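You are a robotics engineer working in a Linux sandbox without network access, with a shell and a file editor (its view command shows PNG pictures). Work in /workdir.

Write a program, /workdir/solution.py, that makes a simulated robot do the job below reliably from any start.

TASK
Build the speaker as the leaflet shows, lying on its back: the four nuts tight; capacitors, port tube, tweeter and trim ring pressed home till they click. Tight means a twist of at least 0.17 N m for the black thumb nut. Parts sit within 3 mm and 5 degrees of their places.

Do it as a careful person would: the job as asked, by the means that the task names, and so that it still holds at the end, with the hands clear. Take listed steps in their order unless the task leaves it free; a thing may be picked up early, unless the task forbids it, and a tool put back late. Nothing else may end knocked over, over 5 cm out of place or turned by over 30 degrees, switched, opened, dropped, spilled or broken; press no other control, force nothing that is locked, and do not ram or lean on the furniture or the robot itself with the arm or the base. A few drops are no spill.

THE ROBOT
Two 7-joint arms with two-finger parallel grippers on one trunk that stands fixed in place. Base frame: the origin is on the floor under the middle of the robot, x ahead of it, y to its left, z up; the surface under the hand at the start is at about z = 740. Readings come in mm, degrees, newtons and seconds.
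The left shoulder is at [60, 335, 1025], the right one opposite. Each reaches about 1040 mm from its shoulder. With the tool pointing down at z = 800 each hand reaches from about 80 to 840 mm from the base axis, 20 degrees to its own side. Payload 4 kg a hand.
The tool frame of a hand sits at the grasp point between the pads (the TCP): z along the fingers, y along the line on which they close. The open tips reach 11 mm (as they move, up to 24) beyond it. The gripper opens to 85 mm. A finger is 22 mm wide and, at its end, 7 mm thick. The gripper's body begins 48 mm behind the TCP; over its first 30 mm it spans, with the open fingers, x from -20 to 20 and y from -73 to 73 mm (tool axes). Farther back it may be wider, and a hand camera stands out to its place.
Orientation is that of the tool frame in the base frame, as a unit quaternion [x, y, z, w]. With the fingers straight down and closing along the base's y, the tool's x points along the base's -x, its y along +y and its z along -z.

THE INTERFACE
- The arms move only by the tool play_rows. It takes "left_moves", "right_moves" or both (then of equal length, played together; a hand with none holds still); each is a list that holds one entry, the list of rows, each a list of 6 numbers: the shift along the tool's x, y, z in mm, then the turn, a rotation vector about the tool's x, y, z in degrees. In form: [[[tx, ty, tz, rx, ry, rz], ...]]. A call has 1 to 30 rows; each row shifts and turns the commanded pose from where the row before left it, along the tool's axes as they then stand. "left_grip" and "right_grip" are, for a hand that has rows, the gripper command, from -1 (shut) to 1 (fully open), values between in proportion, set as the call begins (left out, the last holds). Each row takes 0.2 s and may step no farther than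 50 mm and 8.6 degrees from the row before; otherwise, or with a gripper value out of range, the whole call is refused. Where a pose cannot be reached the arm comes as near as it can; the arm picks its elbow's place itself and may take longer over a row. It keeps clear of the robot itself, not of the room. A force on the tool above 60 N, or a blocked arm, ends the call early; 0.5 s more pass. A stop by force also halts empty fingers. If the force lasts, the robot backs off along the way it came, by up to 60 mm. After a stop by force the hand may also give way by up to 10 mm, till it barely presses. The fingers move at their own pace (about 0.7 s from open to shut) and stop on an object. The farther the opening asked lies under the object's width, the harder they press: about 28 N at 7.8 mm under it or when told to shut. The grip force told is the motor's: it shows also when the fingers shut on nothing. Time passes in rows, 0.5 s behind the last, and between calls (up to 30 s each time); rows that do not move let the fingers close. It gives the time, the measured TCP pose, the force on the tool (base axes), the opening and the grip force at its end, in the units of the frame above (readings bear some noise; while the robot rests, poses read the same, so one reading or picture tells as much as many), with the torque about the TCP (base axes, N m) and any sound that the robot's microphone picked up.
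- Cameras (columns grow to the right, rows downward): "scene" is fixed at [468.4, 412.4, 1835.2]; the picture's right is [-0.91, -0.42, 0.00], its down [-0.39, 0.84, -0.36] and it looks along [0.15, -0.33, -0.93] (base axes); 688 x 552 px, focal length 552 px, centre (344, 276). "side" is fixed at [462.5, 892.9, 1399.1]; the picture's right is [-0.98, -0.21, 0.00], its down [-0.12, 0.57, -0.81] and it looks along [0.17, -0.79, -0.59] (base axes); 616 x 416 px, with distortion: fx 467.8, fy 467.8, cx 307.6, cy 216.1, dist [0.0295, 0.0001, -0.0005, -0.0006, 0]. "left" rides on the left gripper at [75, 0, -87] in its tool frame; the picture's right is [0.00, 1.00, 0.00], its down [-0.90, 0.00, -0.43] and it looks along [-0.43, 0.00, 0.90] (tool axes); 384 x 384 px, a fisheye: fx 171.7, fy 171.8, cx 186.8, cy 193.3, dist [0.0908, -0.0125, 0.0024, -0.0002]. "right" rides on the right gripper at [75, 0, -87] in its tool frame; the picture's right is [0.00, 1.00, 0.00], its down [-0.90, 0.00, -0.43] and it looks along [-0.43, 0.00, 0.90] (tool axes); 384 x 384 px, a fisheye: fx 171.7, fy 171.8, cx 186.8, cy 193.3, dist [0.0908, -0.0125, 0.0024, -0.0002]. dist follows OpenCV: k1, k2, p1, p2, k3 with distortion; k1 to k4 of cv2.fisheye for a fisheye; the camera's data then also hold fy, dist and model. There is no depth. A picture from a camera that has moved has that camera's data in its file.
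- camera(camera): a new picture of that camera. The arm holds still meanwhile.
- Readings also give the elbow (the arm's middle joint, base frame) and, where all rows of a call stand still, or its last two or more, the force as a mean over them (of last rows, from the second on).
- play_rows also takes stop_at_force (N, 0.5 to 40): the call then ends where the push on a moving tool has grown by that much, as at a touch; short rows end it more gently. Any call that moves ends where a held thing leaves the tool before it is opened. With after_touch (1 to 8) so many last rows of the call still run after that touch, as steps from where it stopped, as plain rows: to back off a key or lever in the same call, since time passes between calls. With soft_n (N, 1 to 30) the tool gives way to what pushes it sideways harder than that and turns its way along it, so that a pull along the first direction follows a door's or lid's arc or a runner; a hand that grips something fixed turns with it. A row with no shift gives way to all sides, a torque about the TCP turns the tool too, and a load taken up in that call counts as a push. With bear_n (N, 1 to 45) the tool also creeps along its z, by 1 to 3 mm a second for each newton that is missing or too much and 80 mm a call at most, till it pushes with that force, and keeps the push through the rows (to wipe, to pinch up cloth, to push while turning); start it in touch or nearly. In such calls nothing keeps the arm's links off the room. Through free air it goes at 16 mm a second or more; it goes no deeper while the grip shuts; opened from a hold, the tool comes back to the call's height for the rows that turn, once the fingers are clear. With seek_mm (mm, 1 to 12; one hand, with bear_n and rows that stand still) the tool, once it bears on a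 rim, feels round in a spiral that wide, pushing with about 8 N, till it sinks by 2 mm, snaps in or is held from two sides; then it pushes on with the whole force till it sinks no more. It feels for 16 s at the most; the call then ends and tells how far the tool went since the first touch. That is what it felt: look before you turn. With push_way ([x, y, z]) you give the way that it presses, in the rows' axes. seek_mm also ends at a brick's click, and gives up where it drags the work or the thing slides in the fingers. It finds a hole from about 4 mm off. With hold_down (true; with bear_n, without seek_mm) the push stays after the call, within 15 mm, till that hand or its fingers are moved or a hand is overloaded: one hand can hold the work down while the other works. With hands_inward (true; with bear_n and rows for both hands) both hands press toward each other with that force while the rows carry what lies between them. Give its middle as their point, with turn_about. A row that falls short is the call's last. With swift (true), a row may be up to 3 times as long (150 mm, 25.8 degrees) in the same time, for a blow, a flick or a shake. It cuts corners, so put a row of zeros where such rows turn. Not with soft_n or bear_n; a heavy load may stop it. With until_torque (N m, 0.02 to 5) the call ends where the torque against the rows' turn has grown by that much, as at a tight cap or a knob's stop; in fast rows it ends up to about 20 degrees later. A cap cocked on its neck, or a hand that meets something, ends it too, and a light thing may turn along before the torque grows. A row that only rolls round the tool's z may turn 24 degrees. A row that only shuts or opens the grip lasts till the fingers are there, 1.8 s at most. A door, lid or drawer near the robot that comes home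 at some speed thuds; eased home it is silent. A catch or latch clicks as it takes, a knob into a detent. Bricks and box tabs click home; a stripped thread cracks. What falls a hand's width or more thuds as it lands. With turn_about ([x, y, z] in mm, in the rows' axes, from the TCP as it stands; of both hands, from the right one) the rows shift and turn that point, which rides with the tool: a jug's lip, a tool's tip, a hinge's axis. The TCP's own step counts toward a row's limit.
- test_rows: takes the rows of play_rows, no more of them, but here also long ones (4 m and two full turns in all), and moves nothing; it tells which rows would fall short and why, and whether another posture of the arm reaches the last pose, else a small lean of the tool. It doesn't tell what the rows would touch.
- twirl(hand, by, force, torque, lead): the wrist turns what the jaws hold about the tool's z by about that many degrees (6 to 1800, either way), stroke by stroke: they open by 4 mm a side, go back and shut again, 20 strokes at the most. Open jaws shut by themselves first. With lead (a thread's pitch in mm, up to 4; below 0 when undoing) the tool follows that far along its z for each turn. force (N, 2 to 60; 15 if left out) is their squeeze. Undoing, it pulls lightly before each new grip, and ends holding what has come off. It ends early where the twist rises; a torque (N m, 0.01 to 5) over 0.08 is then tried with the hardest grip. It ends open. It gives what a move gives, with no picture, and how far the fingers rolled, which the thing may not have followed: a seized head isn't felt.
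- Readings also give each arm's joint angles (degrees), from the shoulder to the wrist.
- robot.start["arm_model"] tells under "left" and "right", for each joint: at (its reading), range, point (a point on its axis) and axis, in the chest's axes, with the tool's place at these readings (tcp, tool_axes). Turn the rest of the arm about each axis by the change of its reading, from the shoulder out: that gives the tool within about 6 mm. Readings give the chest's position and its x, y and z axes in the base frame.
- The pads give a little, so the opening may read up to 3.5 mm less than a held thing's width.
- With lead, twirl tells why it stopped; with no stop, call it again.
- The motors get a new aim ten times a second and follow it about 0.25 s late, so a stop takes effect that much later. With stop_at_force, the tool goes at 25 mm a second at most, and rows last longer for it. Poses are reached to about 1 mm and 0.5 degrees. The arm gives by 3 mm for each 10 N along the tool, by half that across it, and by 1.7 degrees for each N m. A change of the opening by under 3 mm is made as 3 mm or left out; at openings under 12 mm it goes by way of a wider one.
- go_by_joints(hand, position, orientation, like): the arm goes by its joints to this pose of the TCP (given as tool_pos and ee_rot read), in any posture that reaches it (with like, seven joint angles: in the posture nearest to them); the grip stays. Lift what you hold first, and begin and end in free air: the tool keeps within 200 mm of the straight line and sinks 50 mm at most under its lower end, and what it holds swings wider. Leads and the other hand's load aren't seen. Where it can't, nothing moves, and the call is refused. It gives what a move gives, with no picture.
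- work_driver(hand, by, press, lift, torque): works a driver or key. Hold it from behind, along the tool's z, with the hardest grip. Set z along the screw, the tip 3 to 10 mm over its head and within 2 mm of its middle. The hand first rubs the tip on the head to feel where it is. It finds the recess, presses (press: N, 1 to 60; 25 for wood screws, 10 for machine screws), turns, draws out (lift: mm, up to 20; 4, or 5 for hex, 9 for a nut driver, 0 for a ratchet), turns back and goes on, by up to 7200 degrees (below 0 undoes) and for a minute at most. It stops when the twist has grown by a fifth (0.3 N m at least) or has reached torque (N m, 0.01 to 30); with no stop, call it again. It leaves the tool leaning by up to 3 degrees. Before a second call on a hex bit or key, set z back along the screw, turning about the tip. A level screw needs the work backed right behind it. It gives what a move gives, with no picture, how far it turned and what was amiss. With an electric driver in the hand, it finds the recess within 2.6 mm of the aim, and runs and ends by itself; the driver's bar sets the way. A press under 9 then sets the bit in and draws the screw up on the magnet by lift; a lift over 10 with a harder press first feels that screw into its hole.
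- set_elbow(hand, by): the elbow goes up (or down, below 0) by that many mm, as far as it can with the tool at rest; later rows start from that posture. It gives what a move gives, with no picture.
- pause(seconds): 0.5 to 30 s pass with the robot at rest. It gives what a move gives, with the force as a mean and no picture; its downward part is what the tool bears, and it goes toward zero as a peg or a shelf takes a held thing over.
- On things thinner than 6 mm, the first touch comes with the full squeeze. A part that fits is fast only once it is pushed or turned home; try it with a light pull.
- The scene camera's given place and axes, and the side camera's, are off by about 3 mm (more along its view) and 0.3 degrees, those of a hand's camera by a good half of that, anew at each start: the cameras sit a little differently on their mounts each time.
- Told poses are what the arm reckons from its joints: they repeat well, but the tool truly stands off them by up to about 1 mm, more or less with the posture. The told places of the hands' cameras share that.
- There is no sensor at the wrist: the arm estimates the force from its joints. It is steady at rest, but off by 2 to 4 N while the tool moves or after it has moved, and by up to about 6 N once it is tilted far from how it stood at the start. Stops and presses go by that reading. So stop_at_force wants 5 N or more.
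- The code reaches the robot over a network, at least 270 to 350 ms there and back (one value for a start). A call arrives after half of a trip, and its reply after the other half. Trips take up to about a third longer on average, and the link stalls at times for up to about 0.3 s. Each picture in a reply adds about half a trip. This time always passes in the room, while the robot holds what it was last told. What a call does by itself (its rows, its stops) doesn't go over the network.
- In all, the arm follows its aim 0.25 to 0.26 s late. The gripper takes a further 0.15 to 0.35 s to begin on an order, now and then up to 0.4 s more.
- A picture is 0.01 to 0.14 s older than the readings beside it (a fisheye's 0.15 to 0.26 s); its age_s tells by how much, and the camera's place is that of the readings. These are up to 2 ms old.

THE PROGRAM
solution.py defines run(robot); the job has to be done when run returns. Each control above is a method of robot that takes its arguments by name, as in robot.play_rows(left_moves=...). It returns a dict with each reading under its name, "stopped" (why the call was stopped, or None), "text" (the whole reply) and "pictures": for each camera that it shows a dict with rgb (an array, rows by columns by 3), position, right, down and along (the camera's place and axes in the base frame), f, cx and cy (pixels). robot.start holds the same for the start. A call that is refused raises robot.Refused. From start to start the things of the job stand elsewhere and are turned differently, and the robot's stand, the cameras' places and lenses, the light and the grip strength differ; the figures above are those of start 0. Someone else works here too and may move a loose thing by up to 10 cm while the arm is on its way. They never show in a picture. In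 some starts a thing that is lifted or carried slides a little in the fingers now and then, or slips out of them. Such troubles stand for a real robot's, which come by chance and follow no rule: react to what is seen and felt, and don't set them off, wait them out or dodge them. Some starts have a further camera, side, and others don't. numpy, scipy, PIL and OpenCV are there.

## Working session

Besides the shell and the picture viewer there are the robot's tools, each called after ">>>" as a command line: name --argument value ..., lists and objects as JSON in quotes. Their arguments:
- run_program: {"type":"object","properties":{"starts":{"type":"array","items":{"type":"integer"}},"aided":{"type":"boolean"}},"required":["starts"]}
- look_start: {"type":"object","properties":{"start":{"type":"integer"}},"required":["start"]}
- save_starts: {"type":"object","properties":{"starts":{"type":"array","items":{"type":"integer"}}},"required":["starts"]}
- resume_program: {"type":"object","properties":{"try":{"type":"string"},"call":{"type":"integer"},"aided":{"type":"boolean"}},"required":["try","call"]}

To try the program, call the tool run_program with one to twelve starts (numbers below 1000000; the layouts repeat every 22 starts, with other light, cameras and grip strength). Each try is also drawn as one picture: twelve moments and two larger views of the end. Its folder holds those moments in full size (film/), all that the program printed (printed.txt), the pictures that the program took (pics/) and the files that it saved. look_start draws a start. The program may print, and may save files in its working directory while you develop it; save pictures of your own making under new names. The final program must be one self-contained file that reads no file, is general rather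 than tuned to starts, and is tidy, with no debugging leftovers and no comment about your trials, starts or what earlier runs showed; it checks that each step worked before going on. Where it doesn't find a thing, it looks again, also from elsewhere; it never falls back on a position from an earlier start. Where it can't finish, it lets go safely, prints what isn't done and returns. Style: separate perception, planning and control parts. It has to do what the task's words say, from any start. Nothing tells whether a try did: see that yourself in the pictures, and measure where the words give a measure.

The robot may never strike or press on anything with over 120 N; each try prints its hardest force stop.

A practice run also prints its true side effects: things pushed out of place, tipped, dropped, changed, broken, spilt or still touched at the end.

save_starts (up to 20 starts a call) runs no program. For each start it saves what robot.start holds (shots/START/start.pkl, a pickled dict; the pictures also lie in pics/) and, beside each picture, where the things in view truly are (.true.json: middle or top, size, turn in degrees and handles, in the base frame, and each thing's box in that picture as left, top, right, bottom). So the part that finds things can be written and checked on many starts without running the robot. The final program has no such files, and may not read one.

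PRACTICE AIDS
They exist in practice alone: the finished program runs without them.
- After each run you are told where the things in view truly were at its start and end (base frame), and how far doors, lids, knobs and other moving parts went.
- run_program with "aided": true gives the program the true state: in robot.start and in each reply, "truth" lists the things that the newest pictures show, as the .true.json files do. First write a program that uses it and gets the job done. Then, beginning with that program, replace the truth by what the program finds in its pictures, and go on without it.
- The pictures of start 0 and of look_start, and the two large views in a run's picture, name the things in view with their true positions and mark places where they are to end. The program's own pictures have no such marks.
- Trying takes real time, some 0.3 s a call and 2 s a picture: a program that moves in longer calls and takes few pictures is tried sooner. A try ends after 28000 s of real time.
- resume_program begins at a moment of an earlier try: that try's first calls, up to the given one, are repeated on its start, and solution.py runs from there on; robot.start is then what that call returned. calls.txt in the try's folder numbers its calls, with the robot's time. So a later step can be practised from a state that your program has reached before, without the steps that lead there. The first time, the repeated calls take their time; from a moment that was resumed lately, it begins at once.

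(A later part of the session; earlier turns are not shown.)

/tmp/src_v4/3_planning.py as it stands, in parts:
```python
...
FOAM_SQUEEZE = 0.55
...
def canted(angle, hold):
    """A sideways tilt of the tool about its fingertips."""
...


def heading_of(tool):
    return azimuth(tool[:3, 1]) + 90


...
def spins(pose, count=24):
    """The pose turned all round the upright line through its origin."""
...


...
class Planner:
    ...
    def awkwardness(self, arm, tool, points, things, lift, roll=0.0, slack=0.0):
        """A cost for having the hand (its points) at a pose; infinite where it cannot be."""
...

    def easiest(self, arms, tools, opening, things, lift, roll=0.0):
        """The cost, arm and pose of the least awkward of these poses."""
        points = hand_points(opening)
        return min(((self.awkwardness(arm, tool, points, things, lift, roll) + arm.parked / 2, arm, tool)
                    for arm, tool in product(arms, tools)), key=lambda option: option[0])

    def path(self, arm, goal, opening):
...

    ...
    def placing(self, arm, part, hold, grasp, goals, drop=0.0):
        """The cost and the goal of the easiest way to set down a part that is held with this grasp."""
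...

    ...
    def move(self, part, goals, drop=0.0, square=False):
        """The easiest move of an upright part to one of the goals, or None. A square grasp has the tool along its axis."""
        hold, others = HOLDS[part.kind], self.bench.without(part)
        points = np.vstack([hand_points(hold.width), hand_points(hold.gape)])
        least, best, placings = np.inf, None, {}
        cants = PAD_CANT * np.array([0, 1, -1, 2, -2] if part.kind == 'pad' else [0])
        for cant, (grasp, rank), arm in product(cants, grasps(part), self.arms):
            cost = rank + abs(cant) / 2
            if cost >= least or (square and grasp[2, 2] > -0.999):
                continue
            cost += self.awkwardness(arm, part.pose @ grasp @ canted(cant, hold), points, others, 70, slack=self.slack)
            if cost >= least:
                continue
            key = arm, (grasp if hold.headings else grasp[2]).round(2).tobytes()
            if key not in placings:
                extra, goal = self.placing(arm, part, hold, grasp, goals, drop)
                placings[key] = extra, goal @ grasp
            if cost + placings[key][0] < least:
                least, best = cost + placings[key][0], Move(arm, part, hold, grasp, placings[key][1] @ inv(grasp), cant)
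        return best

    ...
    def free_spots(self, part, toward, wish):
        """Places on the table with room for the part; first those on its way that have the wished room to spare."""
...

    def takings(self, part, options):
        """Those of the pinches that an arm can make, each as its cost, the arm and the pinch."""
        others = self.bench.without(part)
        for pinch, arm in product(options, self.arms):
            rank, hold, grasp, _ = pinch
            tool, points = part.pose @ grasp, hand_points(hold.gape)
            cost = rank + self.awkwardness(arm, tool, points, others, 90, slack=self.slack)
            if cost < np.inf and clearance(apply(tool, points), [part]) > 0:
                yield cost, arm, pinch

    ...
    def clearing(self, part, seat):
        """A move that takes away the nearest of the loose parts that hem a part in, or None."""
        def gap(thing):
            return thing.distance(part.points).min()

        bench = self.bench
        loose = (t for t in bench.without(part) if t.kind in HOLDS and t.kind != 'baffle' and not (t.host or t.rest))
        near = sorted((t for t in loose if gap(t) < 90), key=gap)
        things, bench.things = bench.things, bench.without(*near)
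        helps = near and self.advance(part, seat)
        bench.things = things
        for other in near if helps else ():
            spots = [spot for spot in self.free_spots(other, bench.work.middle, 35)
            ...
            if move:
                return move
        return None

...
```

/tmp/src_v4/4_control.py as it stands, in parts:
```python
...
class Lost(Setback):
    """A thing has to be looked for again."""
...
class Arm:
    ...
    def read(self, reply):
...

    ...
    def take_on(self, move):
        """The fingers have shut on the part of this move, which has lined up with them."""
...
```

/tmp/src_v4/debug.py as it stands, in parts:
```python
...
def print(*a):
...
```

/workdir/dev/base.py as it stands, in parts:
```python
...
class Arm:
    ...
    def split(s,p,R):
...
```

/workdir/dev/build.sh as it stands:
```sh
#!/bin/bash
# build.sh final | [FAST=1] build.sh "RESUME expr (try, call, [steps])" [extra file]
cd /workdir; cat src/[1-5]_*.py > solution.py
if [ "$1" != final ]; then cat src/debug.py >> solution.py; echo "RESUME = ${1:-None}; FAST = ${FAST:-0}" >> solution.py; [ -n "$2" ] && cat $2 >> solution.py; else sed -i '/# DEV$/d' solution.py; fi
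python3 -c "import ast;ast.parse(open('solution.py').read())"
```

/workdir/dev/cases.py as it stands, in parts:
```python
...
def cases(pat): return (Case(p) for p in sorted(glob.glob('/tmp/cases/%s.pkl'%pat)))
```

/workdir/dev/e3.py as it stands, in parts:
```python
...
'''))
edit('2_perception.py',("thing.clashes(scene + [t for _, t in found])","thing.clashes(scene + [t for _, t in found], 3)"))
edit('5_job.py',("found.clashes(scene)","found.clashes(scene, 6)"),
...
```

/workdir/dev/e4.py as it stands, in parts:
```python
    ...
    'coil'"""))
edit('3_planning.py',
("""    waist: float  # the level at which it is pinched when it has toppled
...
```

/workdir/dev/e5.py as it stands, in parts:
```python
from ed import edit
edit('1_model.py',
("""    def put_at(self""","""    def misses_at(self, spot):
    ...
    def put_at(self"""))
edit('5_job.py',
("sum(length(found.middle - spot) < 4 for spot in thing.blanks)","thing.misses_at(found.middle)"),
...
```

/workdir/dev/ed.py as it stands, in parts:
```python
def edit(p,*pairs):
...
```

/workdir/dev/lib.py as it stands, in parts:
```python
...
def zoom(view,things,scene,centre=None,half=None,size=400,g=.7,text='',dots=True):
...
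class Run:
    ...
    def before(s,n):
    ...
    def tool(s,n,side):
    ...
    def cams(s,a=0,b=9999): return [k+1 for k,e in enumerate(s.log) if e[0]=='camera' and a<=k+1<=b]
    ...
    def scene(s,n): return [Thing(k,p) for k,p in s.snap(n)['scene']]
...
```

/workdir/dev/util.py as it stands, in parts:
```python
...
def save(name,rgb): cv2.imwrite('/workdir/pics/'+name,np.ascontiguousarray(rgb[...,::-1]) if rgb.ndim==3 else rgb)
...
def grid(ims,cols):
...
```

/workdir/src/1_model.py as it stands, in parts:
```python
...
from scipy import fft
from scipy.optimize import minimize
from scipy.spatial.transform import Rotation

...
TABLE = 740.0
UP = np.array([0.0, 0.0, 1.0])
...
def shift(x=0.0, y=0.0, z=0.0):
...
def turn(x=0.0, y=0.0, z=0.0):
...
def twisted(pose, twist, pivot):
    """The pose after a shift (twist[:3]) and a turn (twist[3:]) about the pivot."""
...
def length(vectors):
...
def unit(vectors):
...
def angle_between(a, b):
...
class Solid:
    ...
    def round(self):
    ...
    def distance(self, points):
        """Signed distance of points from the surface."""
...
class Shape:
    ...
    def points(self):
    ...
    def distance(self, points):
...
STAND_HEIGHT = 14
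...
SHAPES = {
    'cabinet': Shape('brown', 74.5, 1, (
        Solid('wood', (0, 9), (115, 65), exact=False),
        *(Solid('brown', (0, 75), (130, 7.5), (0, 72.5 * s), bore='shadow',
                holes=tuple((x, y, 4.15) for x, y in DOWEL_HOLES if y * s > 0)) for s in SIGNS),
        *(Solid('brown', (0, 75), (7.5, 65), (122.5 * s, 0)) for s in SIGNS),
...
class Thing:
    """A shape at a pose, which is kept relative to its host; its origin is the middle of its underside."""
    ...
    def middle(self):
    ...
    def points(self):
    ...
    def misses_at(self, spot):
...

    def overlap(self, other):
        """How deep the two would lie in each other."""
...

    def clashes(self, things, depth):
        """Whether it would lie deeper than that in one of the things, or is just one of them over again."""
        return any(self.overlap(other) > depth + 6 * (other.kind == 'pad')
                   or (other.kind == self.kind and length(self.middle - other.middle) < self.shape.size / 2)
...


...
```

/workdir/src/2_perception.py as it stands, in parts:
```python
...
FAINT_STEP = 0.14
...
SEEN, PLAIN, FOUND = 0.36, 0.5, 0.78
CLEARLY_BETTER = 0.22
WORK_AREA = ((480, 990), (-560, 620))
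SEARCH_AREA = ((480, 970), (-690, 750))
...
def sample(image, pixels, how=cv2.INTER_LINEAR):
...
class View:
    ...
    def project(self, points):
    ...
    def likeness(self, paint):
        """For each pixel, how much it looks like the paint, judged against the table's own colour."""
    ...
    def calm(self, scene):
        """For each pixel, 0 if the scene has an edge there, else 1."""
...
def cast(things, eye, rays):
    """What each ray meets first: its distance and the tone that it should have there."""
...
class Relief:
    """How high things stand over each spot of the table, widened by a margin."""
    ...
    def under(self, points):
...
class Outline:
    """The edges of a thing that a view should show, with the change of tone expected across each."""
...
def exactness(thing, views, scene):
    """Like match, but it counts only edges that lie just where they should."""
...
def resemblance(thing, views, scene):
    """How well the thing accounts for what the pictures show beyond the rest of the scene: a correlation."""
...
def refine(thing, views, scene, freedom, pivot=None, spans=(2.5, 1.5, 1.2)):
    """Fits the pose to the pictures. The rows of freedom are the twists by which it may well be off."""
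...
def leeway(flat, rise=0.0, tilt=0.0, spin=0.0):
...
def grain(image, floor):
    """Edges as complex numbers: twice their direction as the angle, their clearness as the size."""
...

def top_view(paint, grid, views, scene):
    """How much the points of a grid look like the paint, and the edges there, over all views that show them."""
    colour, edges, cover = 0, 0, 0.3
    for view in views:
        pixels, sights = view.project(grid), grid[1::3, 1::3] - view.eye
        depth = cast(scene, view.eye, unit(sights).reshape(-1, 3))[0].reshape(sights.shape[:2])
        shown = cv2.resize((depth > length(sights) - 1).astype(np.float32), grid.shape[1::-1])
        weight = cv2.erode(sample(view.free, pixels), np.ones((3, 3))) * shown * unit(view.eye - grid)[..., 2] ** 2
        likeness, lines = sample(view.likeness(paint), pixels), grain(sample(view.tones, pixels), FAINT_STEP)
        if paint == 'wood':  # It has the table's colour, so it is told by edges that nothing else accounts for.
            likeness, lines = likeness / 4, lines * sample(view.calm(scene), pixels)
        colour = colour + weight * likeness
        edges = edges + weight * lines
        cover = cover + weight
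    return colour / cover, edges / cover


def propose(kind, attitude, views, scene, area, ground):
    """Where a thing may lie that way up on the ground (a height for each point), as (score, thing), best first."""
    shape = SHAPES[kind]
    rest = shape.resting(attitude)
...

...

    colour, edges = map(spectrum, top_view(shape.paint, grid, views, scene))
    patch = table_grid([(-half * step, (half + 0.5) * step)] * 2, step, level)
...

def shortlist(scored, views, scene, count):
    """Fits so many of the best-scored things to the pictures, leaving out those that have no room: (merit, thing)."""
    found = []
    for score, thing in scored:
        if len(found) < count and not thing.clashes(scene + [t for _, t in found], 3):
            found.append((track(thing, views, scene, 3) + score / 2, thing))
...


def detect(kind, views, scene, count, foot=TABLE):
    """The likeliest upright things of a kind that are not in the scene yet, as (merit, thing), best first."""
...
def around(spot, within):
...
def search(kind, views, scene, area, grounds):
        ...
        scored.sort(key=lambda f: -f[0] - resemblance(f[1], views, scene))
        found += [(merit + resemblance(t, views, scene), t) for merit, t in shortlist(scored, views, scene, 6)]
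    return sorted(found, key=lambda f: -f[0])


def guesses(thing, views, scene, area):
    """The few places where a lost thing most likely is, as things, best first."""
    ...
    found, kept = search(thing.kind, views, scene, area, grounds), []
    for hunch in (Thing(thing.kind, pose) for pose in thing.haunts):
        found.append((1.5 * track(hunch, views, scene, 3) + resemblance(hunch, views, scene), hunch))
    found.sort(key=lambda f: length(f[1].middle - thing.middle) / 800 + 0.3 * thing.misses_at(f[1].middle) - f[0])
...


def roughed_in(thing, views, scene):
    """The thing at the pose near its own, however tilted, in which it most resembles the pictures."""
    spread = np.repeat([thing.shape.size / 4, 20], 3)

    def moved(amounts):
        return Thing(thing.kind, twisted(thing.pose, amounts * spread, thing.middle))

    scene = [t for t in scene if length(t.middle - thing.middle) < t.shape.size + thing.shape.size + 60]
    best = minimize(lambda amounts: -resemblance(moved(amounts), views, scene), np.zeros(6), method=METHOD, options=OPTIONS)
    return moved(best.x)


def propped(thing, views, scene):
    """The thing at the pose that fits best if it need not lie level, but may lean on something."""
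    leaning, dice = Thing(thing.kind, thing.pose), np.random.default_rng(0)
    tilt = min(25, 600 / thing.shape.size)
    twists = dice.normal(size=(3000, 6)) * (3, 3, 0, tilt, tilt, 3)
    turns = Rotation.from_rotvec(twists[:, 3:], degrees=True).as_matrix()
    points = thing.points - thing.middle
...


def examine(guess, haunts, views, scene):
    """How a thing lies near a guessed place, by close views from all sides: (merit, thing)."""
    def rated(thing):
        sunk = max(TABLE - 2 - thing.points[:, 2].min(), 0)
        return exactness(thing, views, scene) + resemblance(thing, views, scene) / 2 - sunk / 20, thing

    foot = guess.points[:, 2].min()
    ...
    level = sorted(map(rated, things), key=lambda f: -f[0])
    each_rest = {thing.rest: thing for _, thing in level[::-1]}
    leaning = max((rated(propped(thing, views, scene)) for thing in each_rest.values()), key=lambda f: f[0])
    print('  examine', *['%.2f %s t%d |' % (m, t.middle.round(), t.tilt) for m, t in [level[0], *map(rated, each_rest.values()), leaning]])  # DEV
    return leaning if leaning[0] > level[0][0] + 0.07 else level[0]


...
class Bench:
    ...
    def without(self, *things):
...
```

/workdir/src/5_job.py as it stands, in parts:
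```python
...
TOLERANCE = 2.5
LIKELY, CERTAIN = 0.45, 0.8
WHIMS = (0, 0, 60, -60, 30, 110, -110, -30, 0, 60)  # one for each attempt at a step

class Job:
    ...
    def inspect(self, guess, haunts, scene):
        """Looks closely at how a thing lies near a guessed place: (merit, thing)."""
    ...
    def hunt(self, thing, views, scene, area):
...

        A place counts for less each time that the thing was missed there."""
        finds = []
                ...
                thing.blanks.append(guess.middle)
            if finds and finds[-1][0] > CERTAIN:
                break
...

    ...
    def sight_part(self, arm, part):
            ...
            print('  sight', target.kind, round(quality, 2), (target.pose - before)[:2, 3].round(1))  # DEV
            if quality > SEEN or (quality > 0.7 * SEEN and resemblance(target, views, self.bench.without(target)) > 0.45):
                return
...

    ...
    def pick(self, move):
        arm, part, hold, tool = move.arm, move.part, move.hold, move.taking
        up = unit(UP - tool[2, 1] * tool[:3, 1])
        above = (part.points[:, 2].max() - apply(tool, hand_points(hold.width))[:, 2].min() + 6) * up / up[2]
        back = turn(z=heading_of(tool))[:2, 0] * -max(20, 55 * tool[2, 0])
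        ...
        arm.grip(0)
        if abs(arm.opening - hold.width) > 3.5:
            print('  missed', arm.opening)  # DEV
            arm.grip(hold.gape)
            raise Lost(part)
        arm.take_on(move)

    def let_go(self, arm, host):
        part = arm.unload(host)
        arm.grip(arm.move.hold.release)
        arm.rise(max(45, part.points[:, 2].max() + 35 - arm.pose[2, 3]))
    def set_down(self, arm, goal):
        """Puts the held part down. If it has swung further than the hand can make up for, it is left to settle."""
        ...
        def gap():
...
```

```bash
cd /workdir/dev; export OMP_NUM_THREADS=1; python3 - <<'E'
from ed import edit
edit('1_model.py',("from scipy.optimize import minimize\n",""))
edit('2_perception.py',
(("def roughed_in(","def propped("),'''def roughed_in(thing, views, scene):
    """The thing at the pose that fits best if it need not lie level, but may lean on something.

    Poses are drawn at random, ever more closely round those that resemble the pictures most."""
    dice, tried = np.random.default_rng(0), []
    mean, spread = np.zeros(6), np.repeat([thing.shape.size / 5 + 2, np.clip(1000 / thing.shape.size, 15, 30)], 3)
    near = [t for t in scene if length(t.middle - thing.middle) < t.shape.size + thing.shape.size + 60]
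    for _ in range(8):
        for twist in dice.normal(mean, spread, (40, 6)):
            moved = Thing(thing.kind, twisted(thing.pose, twist, thing.middle))
            tried.append((resemblance(moved, views, near), twist, moved))
        _, twists, things = zip(*sorted(tried, key=lambda f: -f[0])[:6])
        mean, spread = np.mean(twists, 0), 0.3 * spread + 0.7 * np.std(twists, 0)
    refine(things[0], views, scene, leeway(3, 3, 5, 5), spans=(4, 2.5, 1.5, 1.2))
    return things[0]


'''))
E
cat > t50.py <<'E'
from cases import *
import lib
lib.print=lambda *a:None
for c in cases(sys.argv[1]):
    if not c.true: continue
    sh=c.thing.shape;tl=c.true.get('tilt',0)
    if min(abs(tl-angle_between(r[:3,2],UP)) for r in sh.rests+[turn(x=180)])<5: continue
    groups=[c.views[k:k+4] for k in (3,7,11) if len(c.views)>=k+4]
    W=min(groups,key=lambda G:length(np.mean([v.tool[:2,3] for v in G],0)-c.at[:2]));sc=c.scene
    g=min(guesses(c.thing,c.views[:3],sc,around(c.thing.middle,140+sh.size)),key=lambda g:length(g.middle-c.at));out=[]
    for f in (lambda g,*_:g,propped,roughed_in):
        t0=time.time();t=f(g,W,sc);out.append('off %.0f t%.0f ex %.2f res %.2f %.0fs |'%(length(t.middle-c.at),t.tilt,exactness(t,W,sc),resemblance(t,W,sc),time.time()-t0))
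    print(c.name,tl,*out,flush=True)
E
(python3 t50.py '[a-d]*' > /tmp/o1 2>&1 &); python3 t50.py '[e-z]*'; sleep 20; cat /tmp/o1
```

```text
nut_017_17_565 40 off 3 t0 ex 0.33 res 0.78 0s | off 1 t40 ex 0.75 res 0.80 0s | off 1 t41 ex 0.75 res 0.80 4s |
nut_017_24_629 40 off 4 t0 ex 0.26 res 0.75 0s | off 1 t40 ex 0.75 res 0.80 1s | off 1 t40 ex 0.75 res 0.80 5s |
pad_022_56_132 45 off 5 t0 ex 0.22 res 0.71 0s | off 1 t11 ex 0.35 res 0.73 1s | off 6 t7 ex 0.30 res 0.74 18s |
pad_022_59_195 56 off 6 t0 ex 0.23 res 0.70 0s | off 5 t10 ex 0.38 res 0.73 1s | off 5 t6 ex 0.41 res 0.73 19s |
woofer_022_56_1224 39 off 32 t62 ex 0.10 res 0.14 0s | off 16 t69 ex 0.12 res 0.29 1s | off 3 t40 ex 0.73 res 0.85 26s |
woofer_022_60_581 25 off 8 t156 ex 0.27 res 0.21 0s | off 27 t156 ex 0.69 res 0.39 1s | off 51 t179 ex 0.10 res 0.32 22s |
woofer_022_63_1212 25 off 30 t62 ex 0.15 res 0.34 0s | off 20 t62 ex 0.20 res 0.39 1s | off 1 t25 ex 0.67 res 0.89 16s |
baffle_022_58_607 22 off 84 t0 ex 0.05 res 0.33 0s | off 80 t3 ex 0.11 res 0.54 2s | off 135 t15 ex 0.14 res 0.63 24s |
baffle_022_62_375 16 off 76 t0 ex 0.10 res 0.36 0s | off 81 t16 ex 0.26 res 0.41 2s | off 81 t21 ex 0.21 res 0.46 17s |
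baffle_022_65_451 22 off 76 t0 ex 0.10 res 0.33 0s | off 80 t24 ex 0.25 res 0.35 2s | off 81 t21 ex 0.16 res 0.40 17s |
board_022_58_38 19 off 14 t0 ex 0.28 res 0.51 0s | off 1 t19 ex 0.55 res 0.71 1s | off 1 t19 ex 0.55 res 0.71 17s |
brace_022_65_250 6 off 7 t0 ex 0.18 res 0.62 0s | off 0 t7 ex 0.54 res 0.66 0s | off 0 t7 ex 0.54 res 0.66 5s |
dowel_017_24_304 57 off 8 t90 ex 0.12 res 0.23 0s | off 1 t58 ex 0.44 res 0.63 0s | off 1 t58 ex 0.45 res 0.63 2s |
```

```bash
cd /workdir/dev; export OMP_NUM_THREADS=1; python3 - <<'E'
from ed import edit
edit('2_perception.py',
(("def propped(","def examine("),""),("def roughed_in(","def propped("),
('''def shortlist(scored, views, scene, count):
    """Fits so many of the best-scored things to the pictures, leaving out those that have no room: (merit, thing)."""''',
'''def shortlist(scored, views, scene, count, depth=3):
    """Fits the best-scored things to the pictures, but for those that lie deeper than that in others: (merit, thing)."""'''),
("not thing.clashes(scene + [t for _, t in found], 3)","not thing.clashes(scene + [t for _, t in found], depth)"),
("        found += [(merit + resemblance(t, views, scene), t) for merit, t in shortlist(scored, views, scene, 6)]\n",
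"        fitted = shortlist(scored, views, scene, 6, SHAPES[kind].size / 4)\n        found += [(merit + resemblance(thing, views, scene), thing) for merit, thing in fitted]\n"),
("    for hunch in (Thing(thing.kind, pose) for pose in thing.haunts):\n",
"""    fallen = Thing(thing.kind, shift(z=TABLE + STAND_HEIGHT - thing.points[:, 2].min()) @ thing.pose)
    for hunch in [propped(fallen, views[:3], scene)] + [Thing(thing.kind, pose) for pose in thing.haunts]:
"""),
(("    each_rest = {","    print('  examine'"),'''    each_rest = {thing.rest: thing for merit, thing in level[::-1] if max(level[0][0] - 0.15, FAINT) < merit < UNMISTAKABLE}
    leaning = max((rated(propped(thing, views, scene)) for thing in each_rest.values()), key=lambda f: f[0], default=level[0])
'''),
("CLEARLY_BETTER = 0.22\n","FAINT, LIKELY, CERTAIN, UNMISTAKABLE = 0.2, 0.45, 0.8, 1.05\nCLEARLY_BETTER = 0.22\n"))
edit('5_job.py',("LIKELY, CERTAIN = 0.45, 0.8\n",""))
E
cat > t51.py <<'E'
from cases import *
import lib
lib.print=lambda *a:None
ALL=len(sys.argv)>2
for c in cases(sys.argv[1]):
    if not c.true: continue
    sh=c.thing.shape;sc=c.scene;t0=time.time()
    groups=[c.views[k:k+4] for k in (3,7,11) if len(c.views)>=k+4];mid=lambda G:np.mean([v.tool[:2,3] for v in G],0)
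    G=guesses(c.thing,c.views[:3],sc,around(c.thing.middle,140+sh.size));out=[str([round(length(g.middle-c.at)) for g in G])]
    for W in groups if ALL else [min(groups,key=lambda W:length(mid(W)-c.at[:2]))]:
        g=min(G,key=lambda g:length(g.middle[:2]-mid(W)))
        if length(g.middle[:2]-mid(W))>(40 if ALL else 120): g=Thing(g.kind,shift(*mid(W),Relief(sc,4).under(mid(W))))
        m,t=examine(g,[],W,sc);out.append('%s %.2f off %.0f t%.0f ex %.2f res %.2f%s |'%('T' if length(t.middle-c.at)<8 else 'F',m,length(t.middle-c.at),t.tilt,exactness(t,W,sc),resemblance(t,W,sc),' clash'*t.clashes(sc,6)))
    print(c.name,c.true.get('tilt'),*out,'%.0fs'%(time.time()-t0),flush=True)
E
(python3 t51.py '[bw][ao][fo]*_022*' > /tmp/o1 2>&1 &); python3 t51.py 'dowel_022*' all; cat /tmp/o1
```

```text
dowel_022_56_1016 0 [1, 58, 121] T 0.72 off 1 t0 ex 0.38 res 0.67 | F 0.52 off 58 t90 ex 0.34 res 0.37 | F 0.41 off 189 t90 ex 0.29 res 0.23 | 75s
dowel_022_56_282 0 [178, 59, 65] F 0.51 off 92 t138 ex 0.29 res 0.45 | F 0.42 off 72 t90 ex 0.26 res 0.34 | F 0.22 off 141 t90 ex 0.04 res 0.36 | 78s
dowel_022_56_625 90 [5, 50, 224] F 0.42 off 141 t54 ex 0.21 res 0.43 | F 0.36 off 146 t0 ex 0.19 res 0.33 | F 0.32 off 134 t0 ex 0.16 res 0.32 | 91s
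dowel_022_58_461 90 [1, 54, 92] T 0.50 off 1 t90 ex 0.34 res 0.33 | F 0.26 off 137 t90 ex 0.21 res 0.09 | F 0.42 off 180 t35 ex 0.28 res 0.29 | 58s
dowel_022_59_413 0 [1, 105, 60] T 0.56 off 1 t0 ex 0.36 res 0.42 | F 0.43 off 246 t90 ex 0.34 res 0.17 | F 0.57 off 9 t13 ex 0.30 res 0.53 clash | 53s
dowel_022_60_314 90 [1, 57, 169] T 0.54 off 1 t90 ex 0.24 res 0.58 | F 0.24 off 191 t90 ex 0.02 res 0.43 | F 0.48 off 180 t90 ex 0.31 res 0.33 | 47s
dowel_022_61_190 90 [106, 150, 91] F 0.47 off 182 t44 ex 0.22 res 0.50 | F 0.39 off 142 t0 ex 0.20 res 0.37 | F 0.22 off 95 t90 ex 0.04 res 0.36 | 90s
dowel_022_62_194 90 [2, 54, 78] T 0.62 off 1 t90 ex 0.42 res 0.39 | F 0.45 off 97 t90 ex 0.22 res 0.46 | F 0.22 off 204 t90 ex 0.08 res 0.29 | 59s
Still running in the background as job /tmp/bash_jobs.1000/4b73fc8d73f2 (pid 22019).
```

```bash
cd /workdir/dev; export OMP_NUM_THREADS=1; cat /tmp/o1; tail -n +9 /tmp/bash_jobs.1000/4b73fc8d73f2/stdout; python3 - <<'E'
from ed import edit
edit('1_model.py',
("    def overlap(self, other):",'''    def gap_to(self, other):
        return min(self.distance(other.points).min(), other.distance(self.points).min())

    def overlap(self, other):'''))
edit('2_perception.py',
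("""        sunk = max(TABLE - 2 - thing.points[:, 2].min(), 0)
        return exactness(thing, views, scene) + resemblance(thing, views, scene) / 2 - sunk / 20, thing
""","""        over_table = thing.points[:, 2].min() - TABLE
        sunk, afloat = max(-2 - over_table, 0), np.clip(min(over_table, *map(thing.gap_to, scene)) - 4, 0, 3)
        return exactness(thing, views, scene) + resemblance(thing, views, scene) / 2 - (sunk + afloat) / 20, thing
"""))
edit('3_planning.py',
("""def heading_of(tool):""",'''def way_out(tool):
    """The direction nearest to upward in which the fingers slide off what lies between them."""
    return unit(UP - tool[2, 1] * tool[:3, 1])


def heading_of(tool):'''),
("""    def easiest(self""",'''    def cost_of_taking(self, arm, tool, points, things, lift):
        """The awkwardness of a grasp, with the way down to it if that is slanted."""
        if abs(tool[2, 1]) > 0.1:
            points = np.vstack([points + back * way_out(tool) @ tool[:3, :3] for back in (0, 8, 16, 28)])
        return self.awkwardness(arm, tool, points, things, lift, slack=self.slack)

    def easiest(self'''),
("self.awkwardness(arm, part.pose @ grasp @ canted(cant, hold), points, others, 70, slack=self.slack)","self.cost_of_taking(arm, part.pose @ grasp @ canted(cant, hold), points, others, 70)"),
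("self.awkwardness(arm, tool, points, others, 90, slack=self.slack)","self.cost_of_taking(arm, tool, points, others, 90)"),
("np.array([0, 1, -1, 2, -2] if part.kind == 'pad' else [0])","np.array(sorted(range(-4, 5), key=abs) if part.kind == 'pad' else [0])"),
("""        def gap(thing):
            return thing.distance(part.points).min()

""",""),
("if gap(t) < 90), key=gap)","if part.gap_to(t) < 90), key=part.gap_to)"),
("    def takings(self",'''    def aside(self, move):
        """A pose on a free spot of the table to which the part of this move can be brought instead."""
        spots = self.free_spots(move.part, move.part.middle, 70)[:12]
        goals = [goal for spot in spots for goal in spins(shift(*spot + 5 * UP), 12)]
        return self.placing(move.arm, move.part, move.hold, move.grasp, goals)[1]

    def takings(self'''))
edit('5_job.py',
("        up = unit(UP - tool[2, 1] * tool[:3, 1])\n","        up = way_out(tool)\n"),
("""        if abs(arm.opening - hold.width) > 3.5:
""","""        rolled = part.kind == 'pad' and not part.rest and abs(arm.opening - FOAM_SQUEEZE * part.shape.height) < 2.5
        if abs(arm.opening - hold.width) > 3.5 and not rolled:
"""),
("""        arm.take_on(move)
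""","""        arm.take_on(move)
        if rolled:
            self.set_down(arm, self.planner.aside(move))
            raise Lost(part, 'lies on its side')
"""),
("            if quality > SEEN or (quality > 0.7 * SEEN and resemblance(target, views, self.bench.without(target)) > 0.45):",
 "            if quality > SEEN or quality + resemblance(target, views, self.bench.without(target)) / 2 > PLAIN:"),
(("        A place counts for less each time","            if finds and finds"),'''        A place counts for less each time that the thing was missed there; the longer it takes, the less will do."""
        finds = []
        for rank, guess in enumerate(guesses(thing, views, scene, area)):
            merit, found = self.inspect(guess, thing.haunts, scene)
            if merit > LIKELY - 0.01 * len(thing.blanks) and not found.clashes(scene, 6):
                finds.append((merit - 0.1 * (rank + thing.misses_at(found.middle)), found))
            else:
                thing.blanks.append(guess.middle)
'''))
edit('1_model.py',("depth + 6 * (other.kind == 'pad')","depth + 6 * ('pad' in (self.kind, other.kind))"))
E
grep -h "missed\|sight pad" ../runs/019*/notes.txt | head -3; python3 - <<'E'
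from lib import *
w=[]
for d in sorted(glob.glob('/workdir/runs/019_start*')):
    r=Run(d.split('/')[-1]);o=[]
    for k in range(1,len(r.log)):
        a,b=r.snaps[k-1],r.snaps[k]
        for s,side in enumerate(('left','right')):
            if a['loads'][s] is None and b['loads'][s] is not None and b['scene'][b['loads'][s]][0]=='pad': o.append(r.before(k)[side+'_opening'])
    w.append(o)
print(w)
E
```

```text
baffle_022_58_607 22 [1, 187, 228] T 1.18 off 1 t22 ex 0.75 res 0.86 | 55s
baffle_022_62_375 16 [1, 156, 189] T 1.18 off 2 t16 ex 0.75 res 0.86 | 51s
baffle_022_63_601 0 [0, 196, 347] T 1.10 off 1 t0 ex 0.72 res 0.77 | 48s
baffle_022_64_673 0 [1, 194] T 1.15 off 1 t0 ex 0.78 res 0.75 | 49s
baffle_022_65_451 22 [1, 177, 192] T 1.20 off 1 t22 ex 0.78 res 0.84 | 50s
woofer_022_56_1224 39 [45, 68, 116] F 0.44 off 25 t19 ex 0.26 res 0.36 | 138s
woofer_022_56_1261 0 [1, 244, 255] T 1.07 off 1 t0 ex 0.62 res 0.89 | 45s
woofer_022_60_581 25 [1, 138, 87] T 1.13 off 1 t24 ex 0.68 res 0.89 | 70s
woofer_022_63_1212 25 [1, 137, 131] T 1.12 off 1 t24 ex 0.68 res 0.89 | 60s
dowel_022_62_287 90 [0, 125, 51] T 0.62 off 1 t90 ex 0.43 res 0.37 | F 0.20 off 82 t90 ex 0.06 res 0.29 | F 0.23 off 139 t90 ex 0.08 res 0.30 | 28s
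dowel_022_63_381 0 [1, 77, 131] F 0.43 off 94 t90 ex 0.32 res 0.21 | F 0.56 off 30 t90 ex 0.33 res 0.46 | F 0.39 off 131 t0 ex 0.25 res 0.28 | 72s
dowel_022_64_211 0 [1, 77, 78] F 0.26 off 190 t90 ex 0.08 res 0.35 | F 0.24 off 192 t90 ex 0.08 res 0.30 | F 0.24 off 269 t90 ex 0.08 res 0.33 | 39s
dowel_022_65_284 90 [1, 125, 111] T 0.74 off 1 t90 ex 0.43 res 0.61 | F 0.25 off 100 t90 ex 0.03 res 0.44 | F 0.22 off 116 t90 ex 0.03 res 0.39 | 29s
109 268s   sight pad 0.62 [ 0.1 -1.5]
126 305s   sight pad 0.66 [1.3 0.7]
87 206s   sight pad 0.64 [-0.4 -0.6]
[[18.1, 17.6], [17.5, 17.1], [17.6, 17.6], [], [17.6, 17.6], [18.0, 17.6], [18.0, 18.0], [17.6, 18.1], [18.8, 18.0], [17.6, 17.6], [17.1, 17.1], [17.6, 17.6]]
```

```bash
cd /workdir/dev; export OMP_NUM_THREADS=1; python3 - <<'E'
from ed import edit
edit('2_perception.py',
(('    """How much the points of a grid look like the paint','\n\ndef propose'),'''    """How much the points of a grid look like the paint, and the edges there, over all views that show them.

    Wood has the table's colour, so it is told mainly by edges that nothing else accounts for."""
    colour, edges, cover, wood = 0, 0, 0.3, paint == 'wood'
    for view in views:
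        pixels, sights = view.project(grid), grid[1::3, 1::3] - view.eye
        depth = cast(scene, view.eye, unit(sights).reshape(-1, 3))[0].reshape(sights.shape[:2])
        shown = cv2.resize((depth > length(sights) - 1).astype(np.float32), grid.shape[1::-1])
        weight = cv2.erode(sample(view.free, pixels), np.ones((3, 3))) * shown * unit(view.eye - grid)[..., 2] ** 2
        telling = sample(view.calm(scene), pixels) if wood else 1
        colour = colour + weight * sample(view.likeness(paint), pixels)
        edges = edges + weight * telling * grain(sample(view.tones, pixels), FAINT_STEP)
        cover = cover + weight
    return (colour / cover + 3) / 4 if wood else colour / cover, edges / cover
'''),
("    fallen = Thing(thing.kind, shift(z=TABLE + STAND_HEIGHT - thing.points[:, 2].min()) @ thing.pose)\n",
 "    fallen = Thing(thing.kind, shift(z=grounds[-1](thing.points).mean() - thing.points[:, 2].min()) @ thing.pose)\n"))
edit('5_job.py',
("rolled = part.kind == 'pad' and not part.rest and abs(arm.opening - FOAM_SQUEEZE * part.shape.height) < 2.5",
 "rolled = part.kind == 'pad' and not part.rest and 3.5 < hold.width - arm.opening < 8"))
E
cat > t52.py <<'E'
from lib import *
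import os
for d in sorted(glob.glob('/workdir/runs/%s_start*'%sys.argv[1])):
    if not os.path.exists(d+'/log.pkl'): continue
    r=Run(d.split('/')[-1]);V=[r.view(n) for n in r.cams()[:6]];sc=r.scene(33);b=[t for t in sc if t.kind=='brace']
    if not b: continue
    F=detect('brace',V,[t for t in sc if t.kind!='brace'],2);print(r.name,*['%.2f off %.1f'%(m,length(t.middle-b[0].middle)) for m,t in F],flush=True)
E
(python3 t52.py 022 > /tmp/o1 &) ; python3 t52.py '01[459]'; cat /tmp/o1
```

```text
014_start11 1.47 off 0.0 1.05 off 443.4
014_start12 1.45 off 0.0 1.04 off 790.4
014_start13 1.44 off 0.0 1.06 off 401.3
014_start15 1.38 off 0.1 1.05 off 467.7
014_start31 1.40 off 0.0 0.97 off 771.3
014_start36 1.46 off 0.0 1.07 off 672.9
014_start5 1.45 off 0.0 1.10 off 727.5
014_start6 1.42 off 0.0 1.08 off 490.2
015_start13 1.44 off 0.0 1.06 off 424.0
015_start17 1.41 off 0.0 1.08 off 731.3
015_start19 1.42 off 0.0 1.08 off 418.5
015_start20 1.36 off 13.5 1.11 off 703.4
015_start21 1.45 off 0.0 1.03 off 386.8
015_start36 1.46 off 0.0 1.09 off 674.2
019_start44 1.38 off 0.0 1.11 off 478.7
019_start45 1.47 off 0.0 1.11 off 423.5
019_start46 1.41 off 0.0 1.10 off 436.0
019_start47 1.41 off 3.9 1.11 off 744.3
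019_start48 1.35 off 0.0 1.11 off 658.2
019_start49 1.45 off 0.0 1.10 off 462.7
019_start50 1.49 off 0.0 1.06 off 418.5
019_start51 1.53 off 0.0 1.08 off 765.5
019_start52 1.41 off 0.0 1.11 off 413.8
019_start53 1.29 off 0.0 1.12 off 450.7
019_start54 1.44 off 0.0 1.09 off 715.0
019_start55 1.48 off 0.0 1.08 off 443.4
022_start56 1.43 off 0.0 1.10 off 485.4
022_start58 1.40 off 0.0 1.08 off 674.2
022_start59 1.38 off 0.0 1.09 off 446.4
022_start60 1.33 off 0.0 1.12 off 767.1
022_start61 1.38 off 0.0 1.10 off 716.6
022_start62 1.44 off 0.0 1.04 off 783.7
022_start63 1.44 off 0.0 1.06 off 417.7
022_start64 1.34 off 14.2 1.12 off 501.4
022_start65 1.49 off 0.0 1.09 off 394.3
```

```bash
cd /workdir/dev; export OMP_NUM_THREADS=1; cat > t53.py <<'E'
from lib import *
old={}
for f in sorted(glob.glob('/tmp/src_v4/[1-2]_*.py')): exec(open(f).read(),old)
ims=[]
for n in '015_start20 019_start47 022_start64 019_start53 022_start60'.split():
    r=Run(n);V=[r.view(n) for n in r.cams()[:6]];sc=r.scene(33);rest=[t for t in sc if t.kind!='brace']
    tr=[t for e in r.log[:40] for t in e[2].get('truth') or [] if 'brace' in t['name']][0]
    F=detect('brace',V,rest,2);O=old['detect']('brace',V,rest,2,lambda _:TABLE)
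    print(n,tr['centre'],tr['yaw'],'new',*['%.2f %s'%(m,t.middle.round()) for m,t in F],'old',*['%.2f %s'%(m,t.middle.round()) for m,t in O])
    for _,t in F: ims.append(zoom(max(V,key=lambda v:len(Outline(t,v,rest))),[t],rest,size=300))
save('a.png',grid(ims,4))
E
python3 t53.py
```

```text
015_start20 [594.0, -397.0, 755.0] -60.0 new 1.36 [ 605. -404.  755.] 1.11 [746. 290. 755.] old 1.13 [ 594. -396.  755.] 0.78 [780. 105. 755.]
019_start47 [615.0, -375.0, 755.0] -121.0 new 1.41 [ 618. -375.  755.] 1.11 [732. 359. 755.] old 1.26 [ 619. -375.  755.] 0.73 [763. 138. 755.]
022_start64 [594.0, -397.0, 755.0] -60.0 new 1.34 [ 606. -405.  755.] 1.12 [947. -40. 755.] old 1.13 [ 594. -397.  755.] 0.79 [778.  55. 755.]
019_start53 [582.0, -409.0, 755.0] -71.0 new 1.29 [ 582. -408.  755.] 1.12 [ 966. -172.  755.] old 1.14 [ 582. -408.  755.] 0.76 [781. 116. 755.]
022_start60 [601.0, -406.0, 755.0] -104.0 new 1.33 [ 600. -406.  755.] 1.12 [751. 346. 755.] old 1.21 [ 600. -406.  755.] 0.84 [778.  42. 755.]
```

View /workdir/pics/a.png

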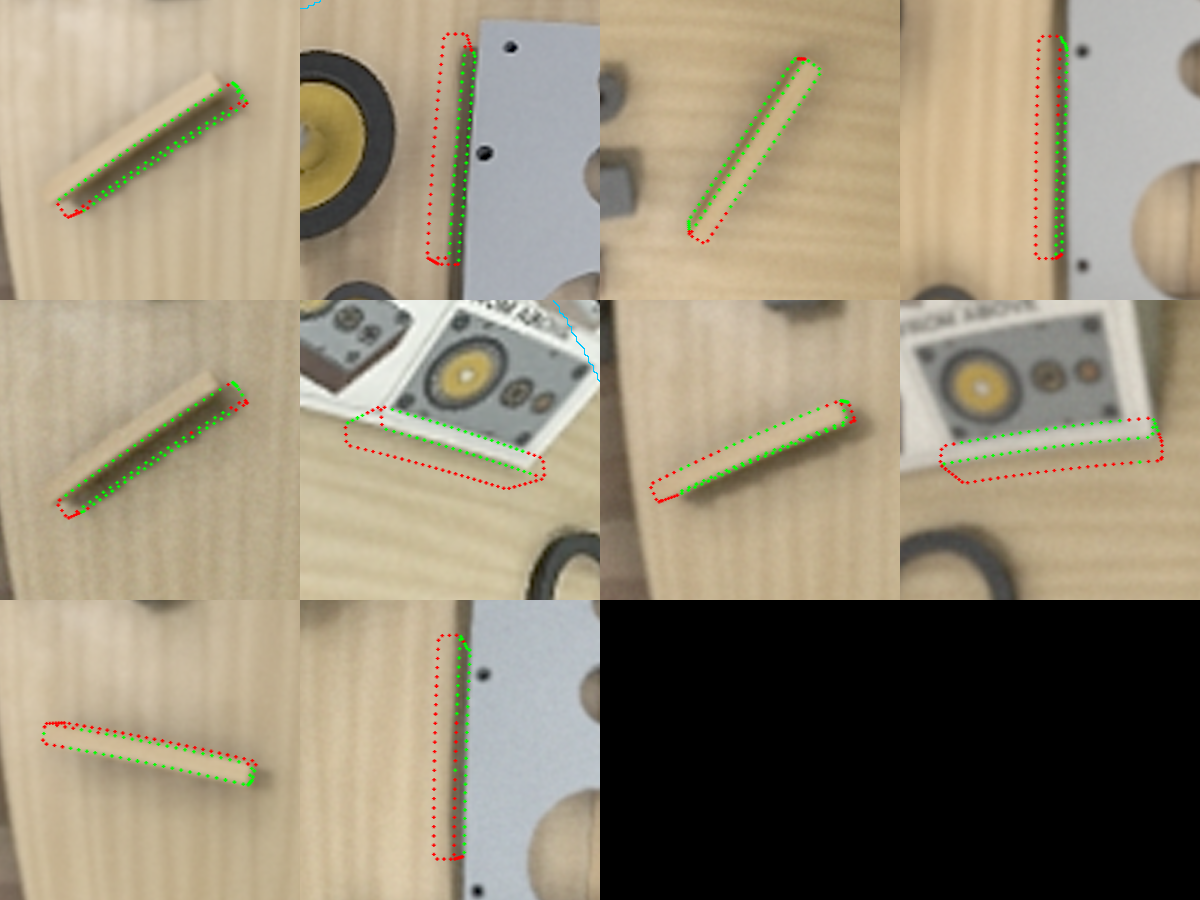

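```bash
cd /workdir/dev; export OMP_NUM_THREADS=1; python3 - <<'E'
from ed import edit
edit('2_perception.py',
(('def top_view(','\n\ndef propose'),'''def top_view(kind, grid, views, scene):
    """How much the points of a grid have the colour of a kind of thing, and the edges there, over all views."""
    colour, edges, cover = 0, 0, 0.3
    for view in views:
        pixels, sights = view.project(grid), grid[1::3, 1::3] - view.eye
        depth = cast(scene, view.eye, unit(sights).reshape(-1, 3))[0].reshape(sights.shape[:2])
        shown = cv2.resize((depth > length(sights) - 1).astype(np.float32), grid.shape[1::-1])
        weight = cv2.erode(sample(view.free, pixels), np.ones((3, 3))) * shown * unit(view.eye - grid)[..., 2] ** 2
        likeness, telling = sample(view.likeness(SHAPES[kind].paint), pixels), 1
        if kind == 'brace':  # It has the table's colour, so its edges have that on both sides.
            telling = cv2.erode(likeness, np.ones((3, 3)))
        if kind == 'dowel':  # It is told mainly by edges that nothing else accounts for.
            likeness, telling = likeness / 4, sample(view.calm(scene), pixels)
        colour = colour + weight * likeness
        edges = edges + weight * telling * grain(sample(view.tones, pixels), FAINT_STEP)
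        cover = cover + weight
    return colour / cover, edges / cover
'''),("top_view(shape.paint,","top_view(kind,"))
E
python3 t53.py; python3 t26.py 2>&1 | tail -12; grep -n "locate" x_drop.py; sed -i 's/^DROP_P = .*/DROP_P = {"dowel": .4, "pad": .6, "baffle": .8, "woofer": .7}/' x_drop.py; cd ..; FAST=1 dev/build.sh None dev/x_drop.py
```

```text
015_start20 [594.0, -397.0, 755.0] -60.0 new 1.13 [ 594. -396.  755.] 0.78 [780. 105. 755.] old 1.13 [ 594. -396.  755.] 0.78 [780. 105. 755.]
019_start47 [615.0, -375.0, 755.0] -121.0 new 1.26 [ 619. -375.  755.] 0.73 [763. 138. 755.] old 1.26 [ 619. -375.  755.] 0.73 [763. 138. 755.]
022_start64 [594.0, -397.0, 755.0] -60.0 new 1.13 [ 594. -397.  755.] 0.79 [778.  55. 755.] old 1.13 [ 594. -397.  755.] 0.79 [778.  55. 755.]
019_start53 [582.0, -409.0, 755.0] -71.0 new 1.14 [ 582. -408.  755.] 0.76 [781. 116. 755.] old 1.14 [ 582. -408.  755.] 0.76 [781. 116. 755.]
022_start60 [601.0, -406.0, 755.0] -104.0 new 1.21 [ 600. -406.  755.] 0.84 [778.  42. 755.] old 1.21 [ 600. -406.  755.] 0.84 [778.  42. 755.]
017_start17 port 893.3 351.0 754.2 yaw -105.5 tilt 83.0 rest1: [woofer l 18/6→18/-9 c20.0 rest0 805,40 3s] [port l -32/-87→50/-11 c9.7 rest0 780,240 1s] [port l 10/-8→10/-39 c20.0 rest0 599,-42 0s]
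017_start20 capacitor 886.0 -261.5 748.0 yaw 87.8 tilt 90.0 rest1: [ring r 18/-8→18/-18 c8.7 rest0 830,-59 5s] [capacitor r 30/-10→30/25 c12.4 rest1 830,-209 4s] [capacitor l 50/-33→-40/-106 c6.8 rest0 555,-84 0s] [capacitor r 10/-29→10/-27 c10.0 rest0 634,-41 1s]
017_start21 nut 564.5 417.5 754.5 yaw -179.9 tilt 177.1 rest2: [nut l 70/87→-20/70 c5.9 rest1 555,390 6s] [nut l -30/-76→60/39 c5.5 rest0 655,-185 1s] [nut r 0/0→0/54 c14.1 rest0 562,-64 0s]
017_start23 capacitor 589.8 -306.8 740.0 yaw 0.0 tilt 0.0 rest0: [pad r 6/82→6/46 c14.2 rest0 680,-159 7s] [capacitor r 0/-3→0/-5 c20.0 rest0 624,-33 0s]
017_start36 capacitor 860.7 -214.5 748.0 yaw 28.9 tilt 90.0 rest1: [ring r 18/-11→18/-20 c9.5 rest0 830,-34 4s] [capacitor r 30/24→30/-59 c10.6 rest1 655,-160 3s] [capacitor r -20/-39→70/1 c9.4 rest0 855,-135 1s] [capacitor r 18/1→18/-41 c20.0 rest0 675,0 0s]
017_start24 nut 546.9 453.1 754.0 yaw 180.0 tilt 180.0 rest2: [nut l 60/95→-30/60 c11.8 rest1 555,440 6s] [nut l -30/-82→60/58 c5.5 rest0 655,-185 1s] [nut r 0/0→0/67 c14.1 rest0 605,-110 2s] [nut l 0/-20→0/62 c9.5 rest0 653,192 0s]
022_63 nut 538.3 217.6 740.0 yaw 0.0 tilt 0.0 rest0: [nut r 10/-36→10/63 c14.0 rest0 680,-160 3s] [nut r 0/0→0/66 c10.0 rest0 711,-70 0s]
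19:_locate = Job.locate
21:    try: _locate(job, thing)
25:Job.locate = _told
```

```bash
cd /workdir; dev/build.sh final; grep -n "DEV\|FAST" solution.py; python3 -m pyflakes solution.py 2>&1 | head; awk 'length>130' solution.py | wc -l; cp -r src /tmp/src_v5
```

```text
python3.13: No module named pyflakes
1
```

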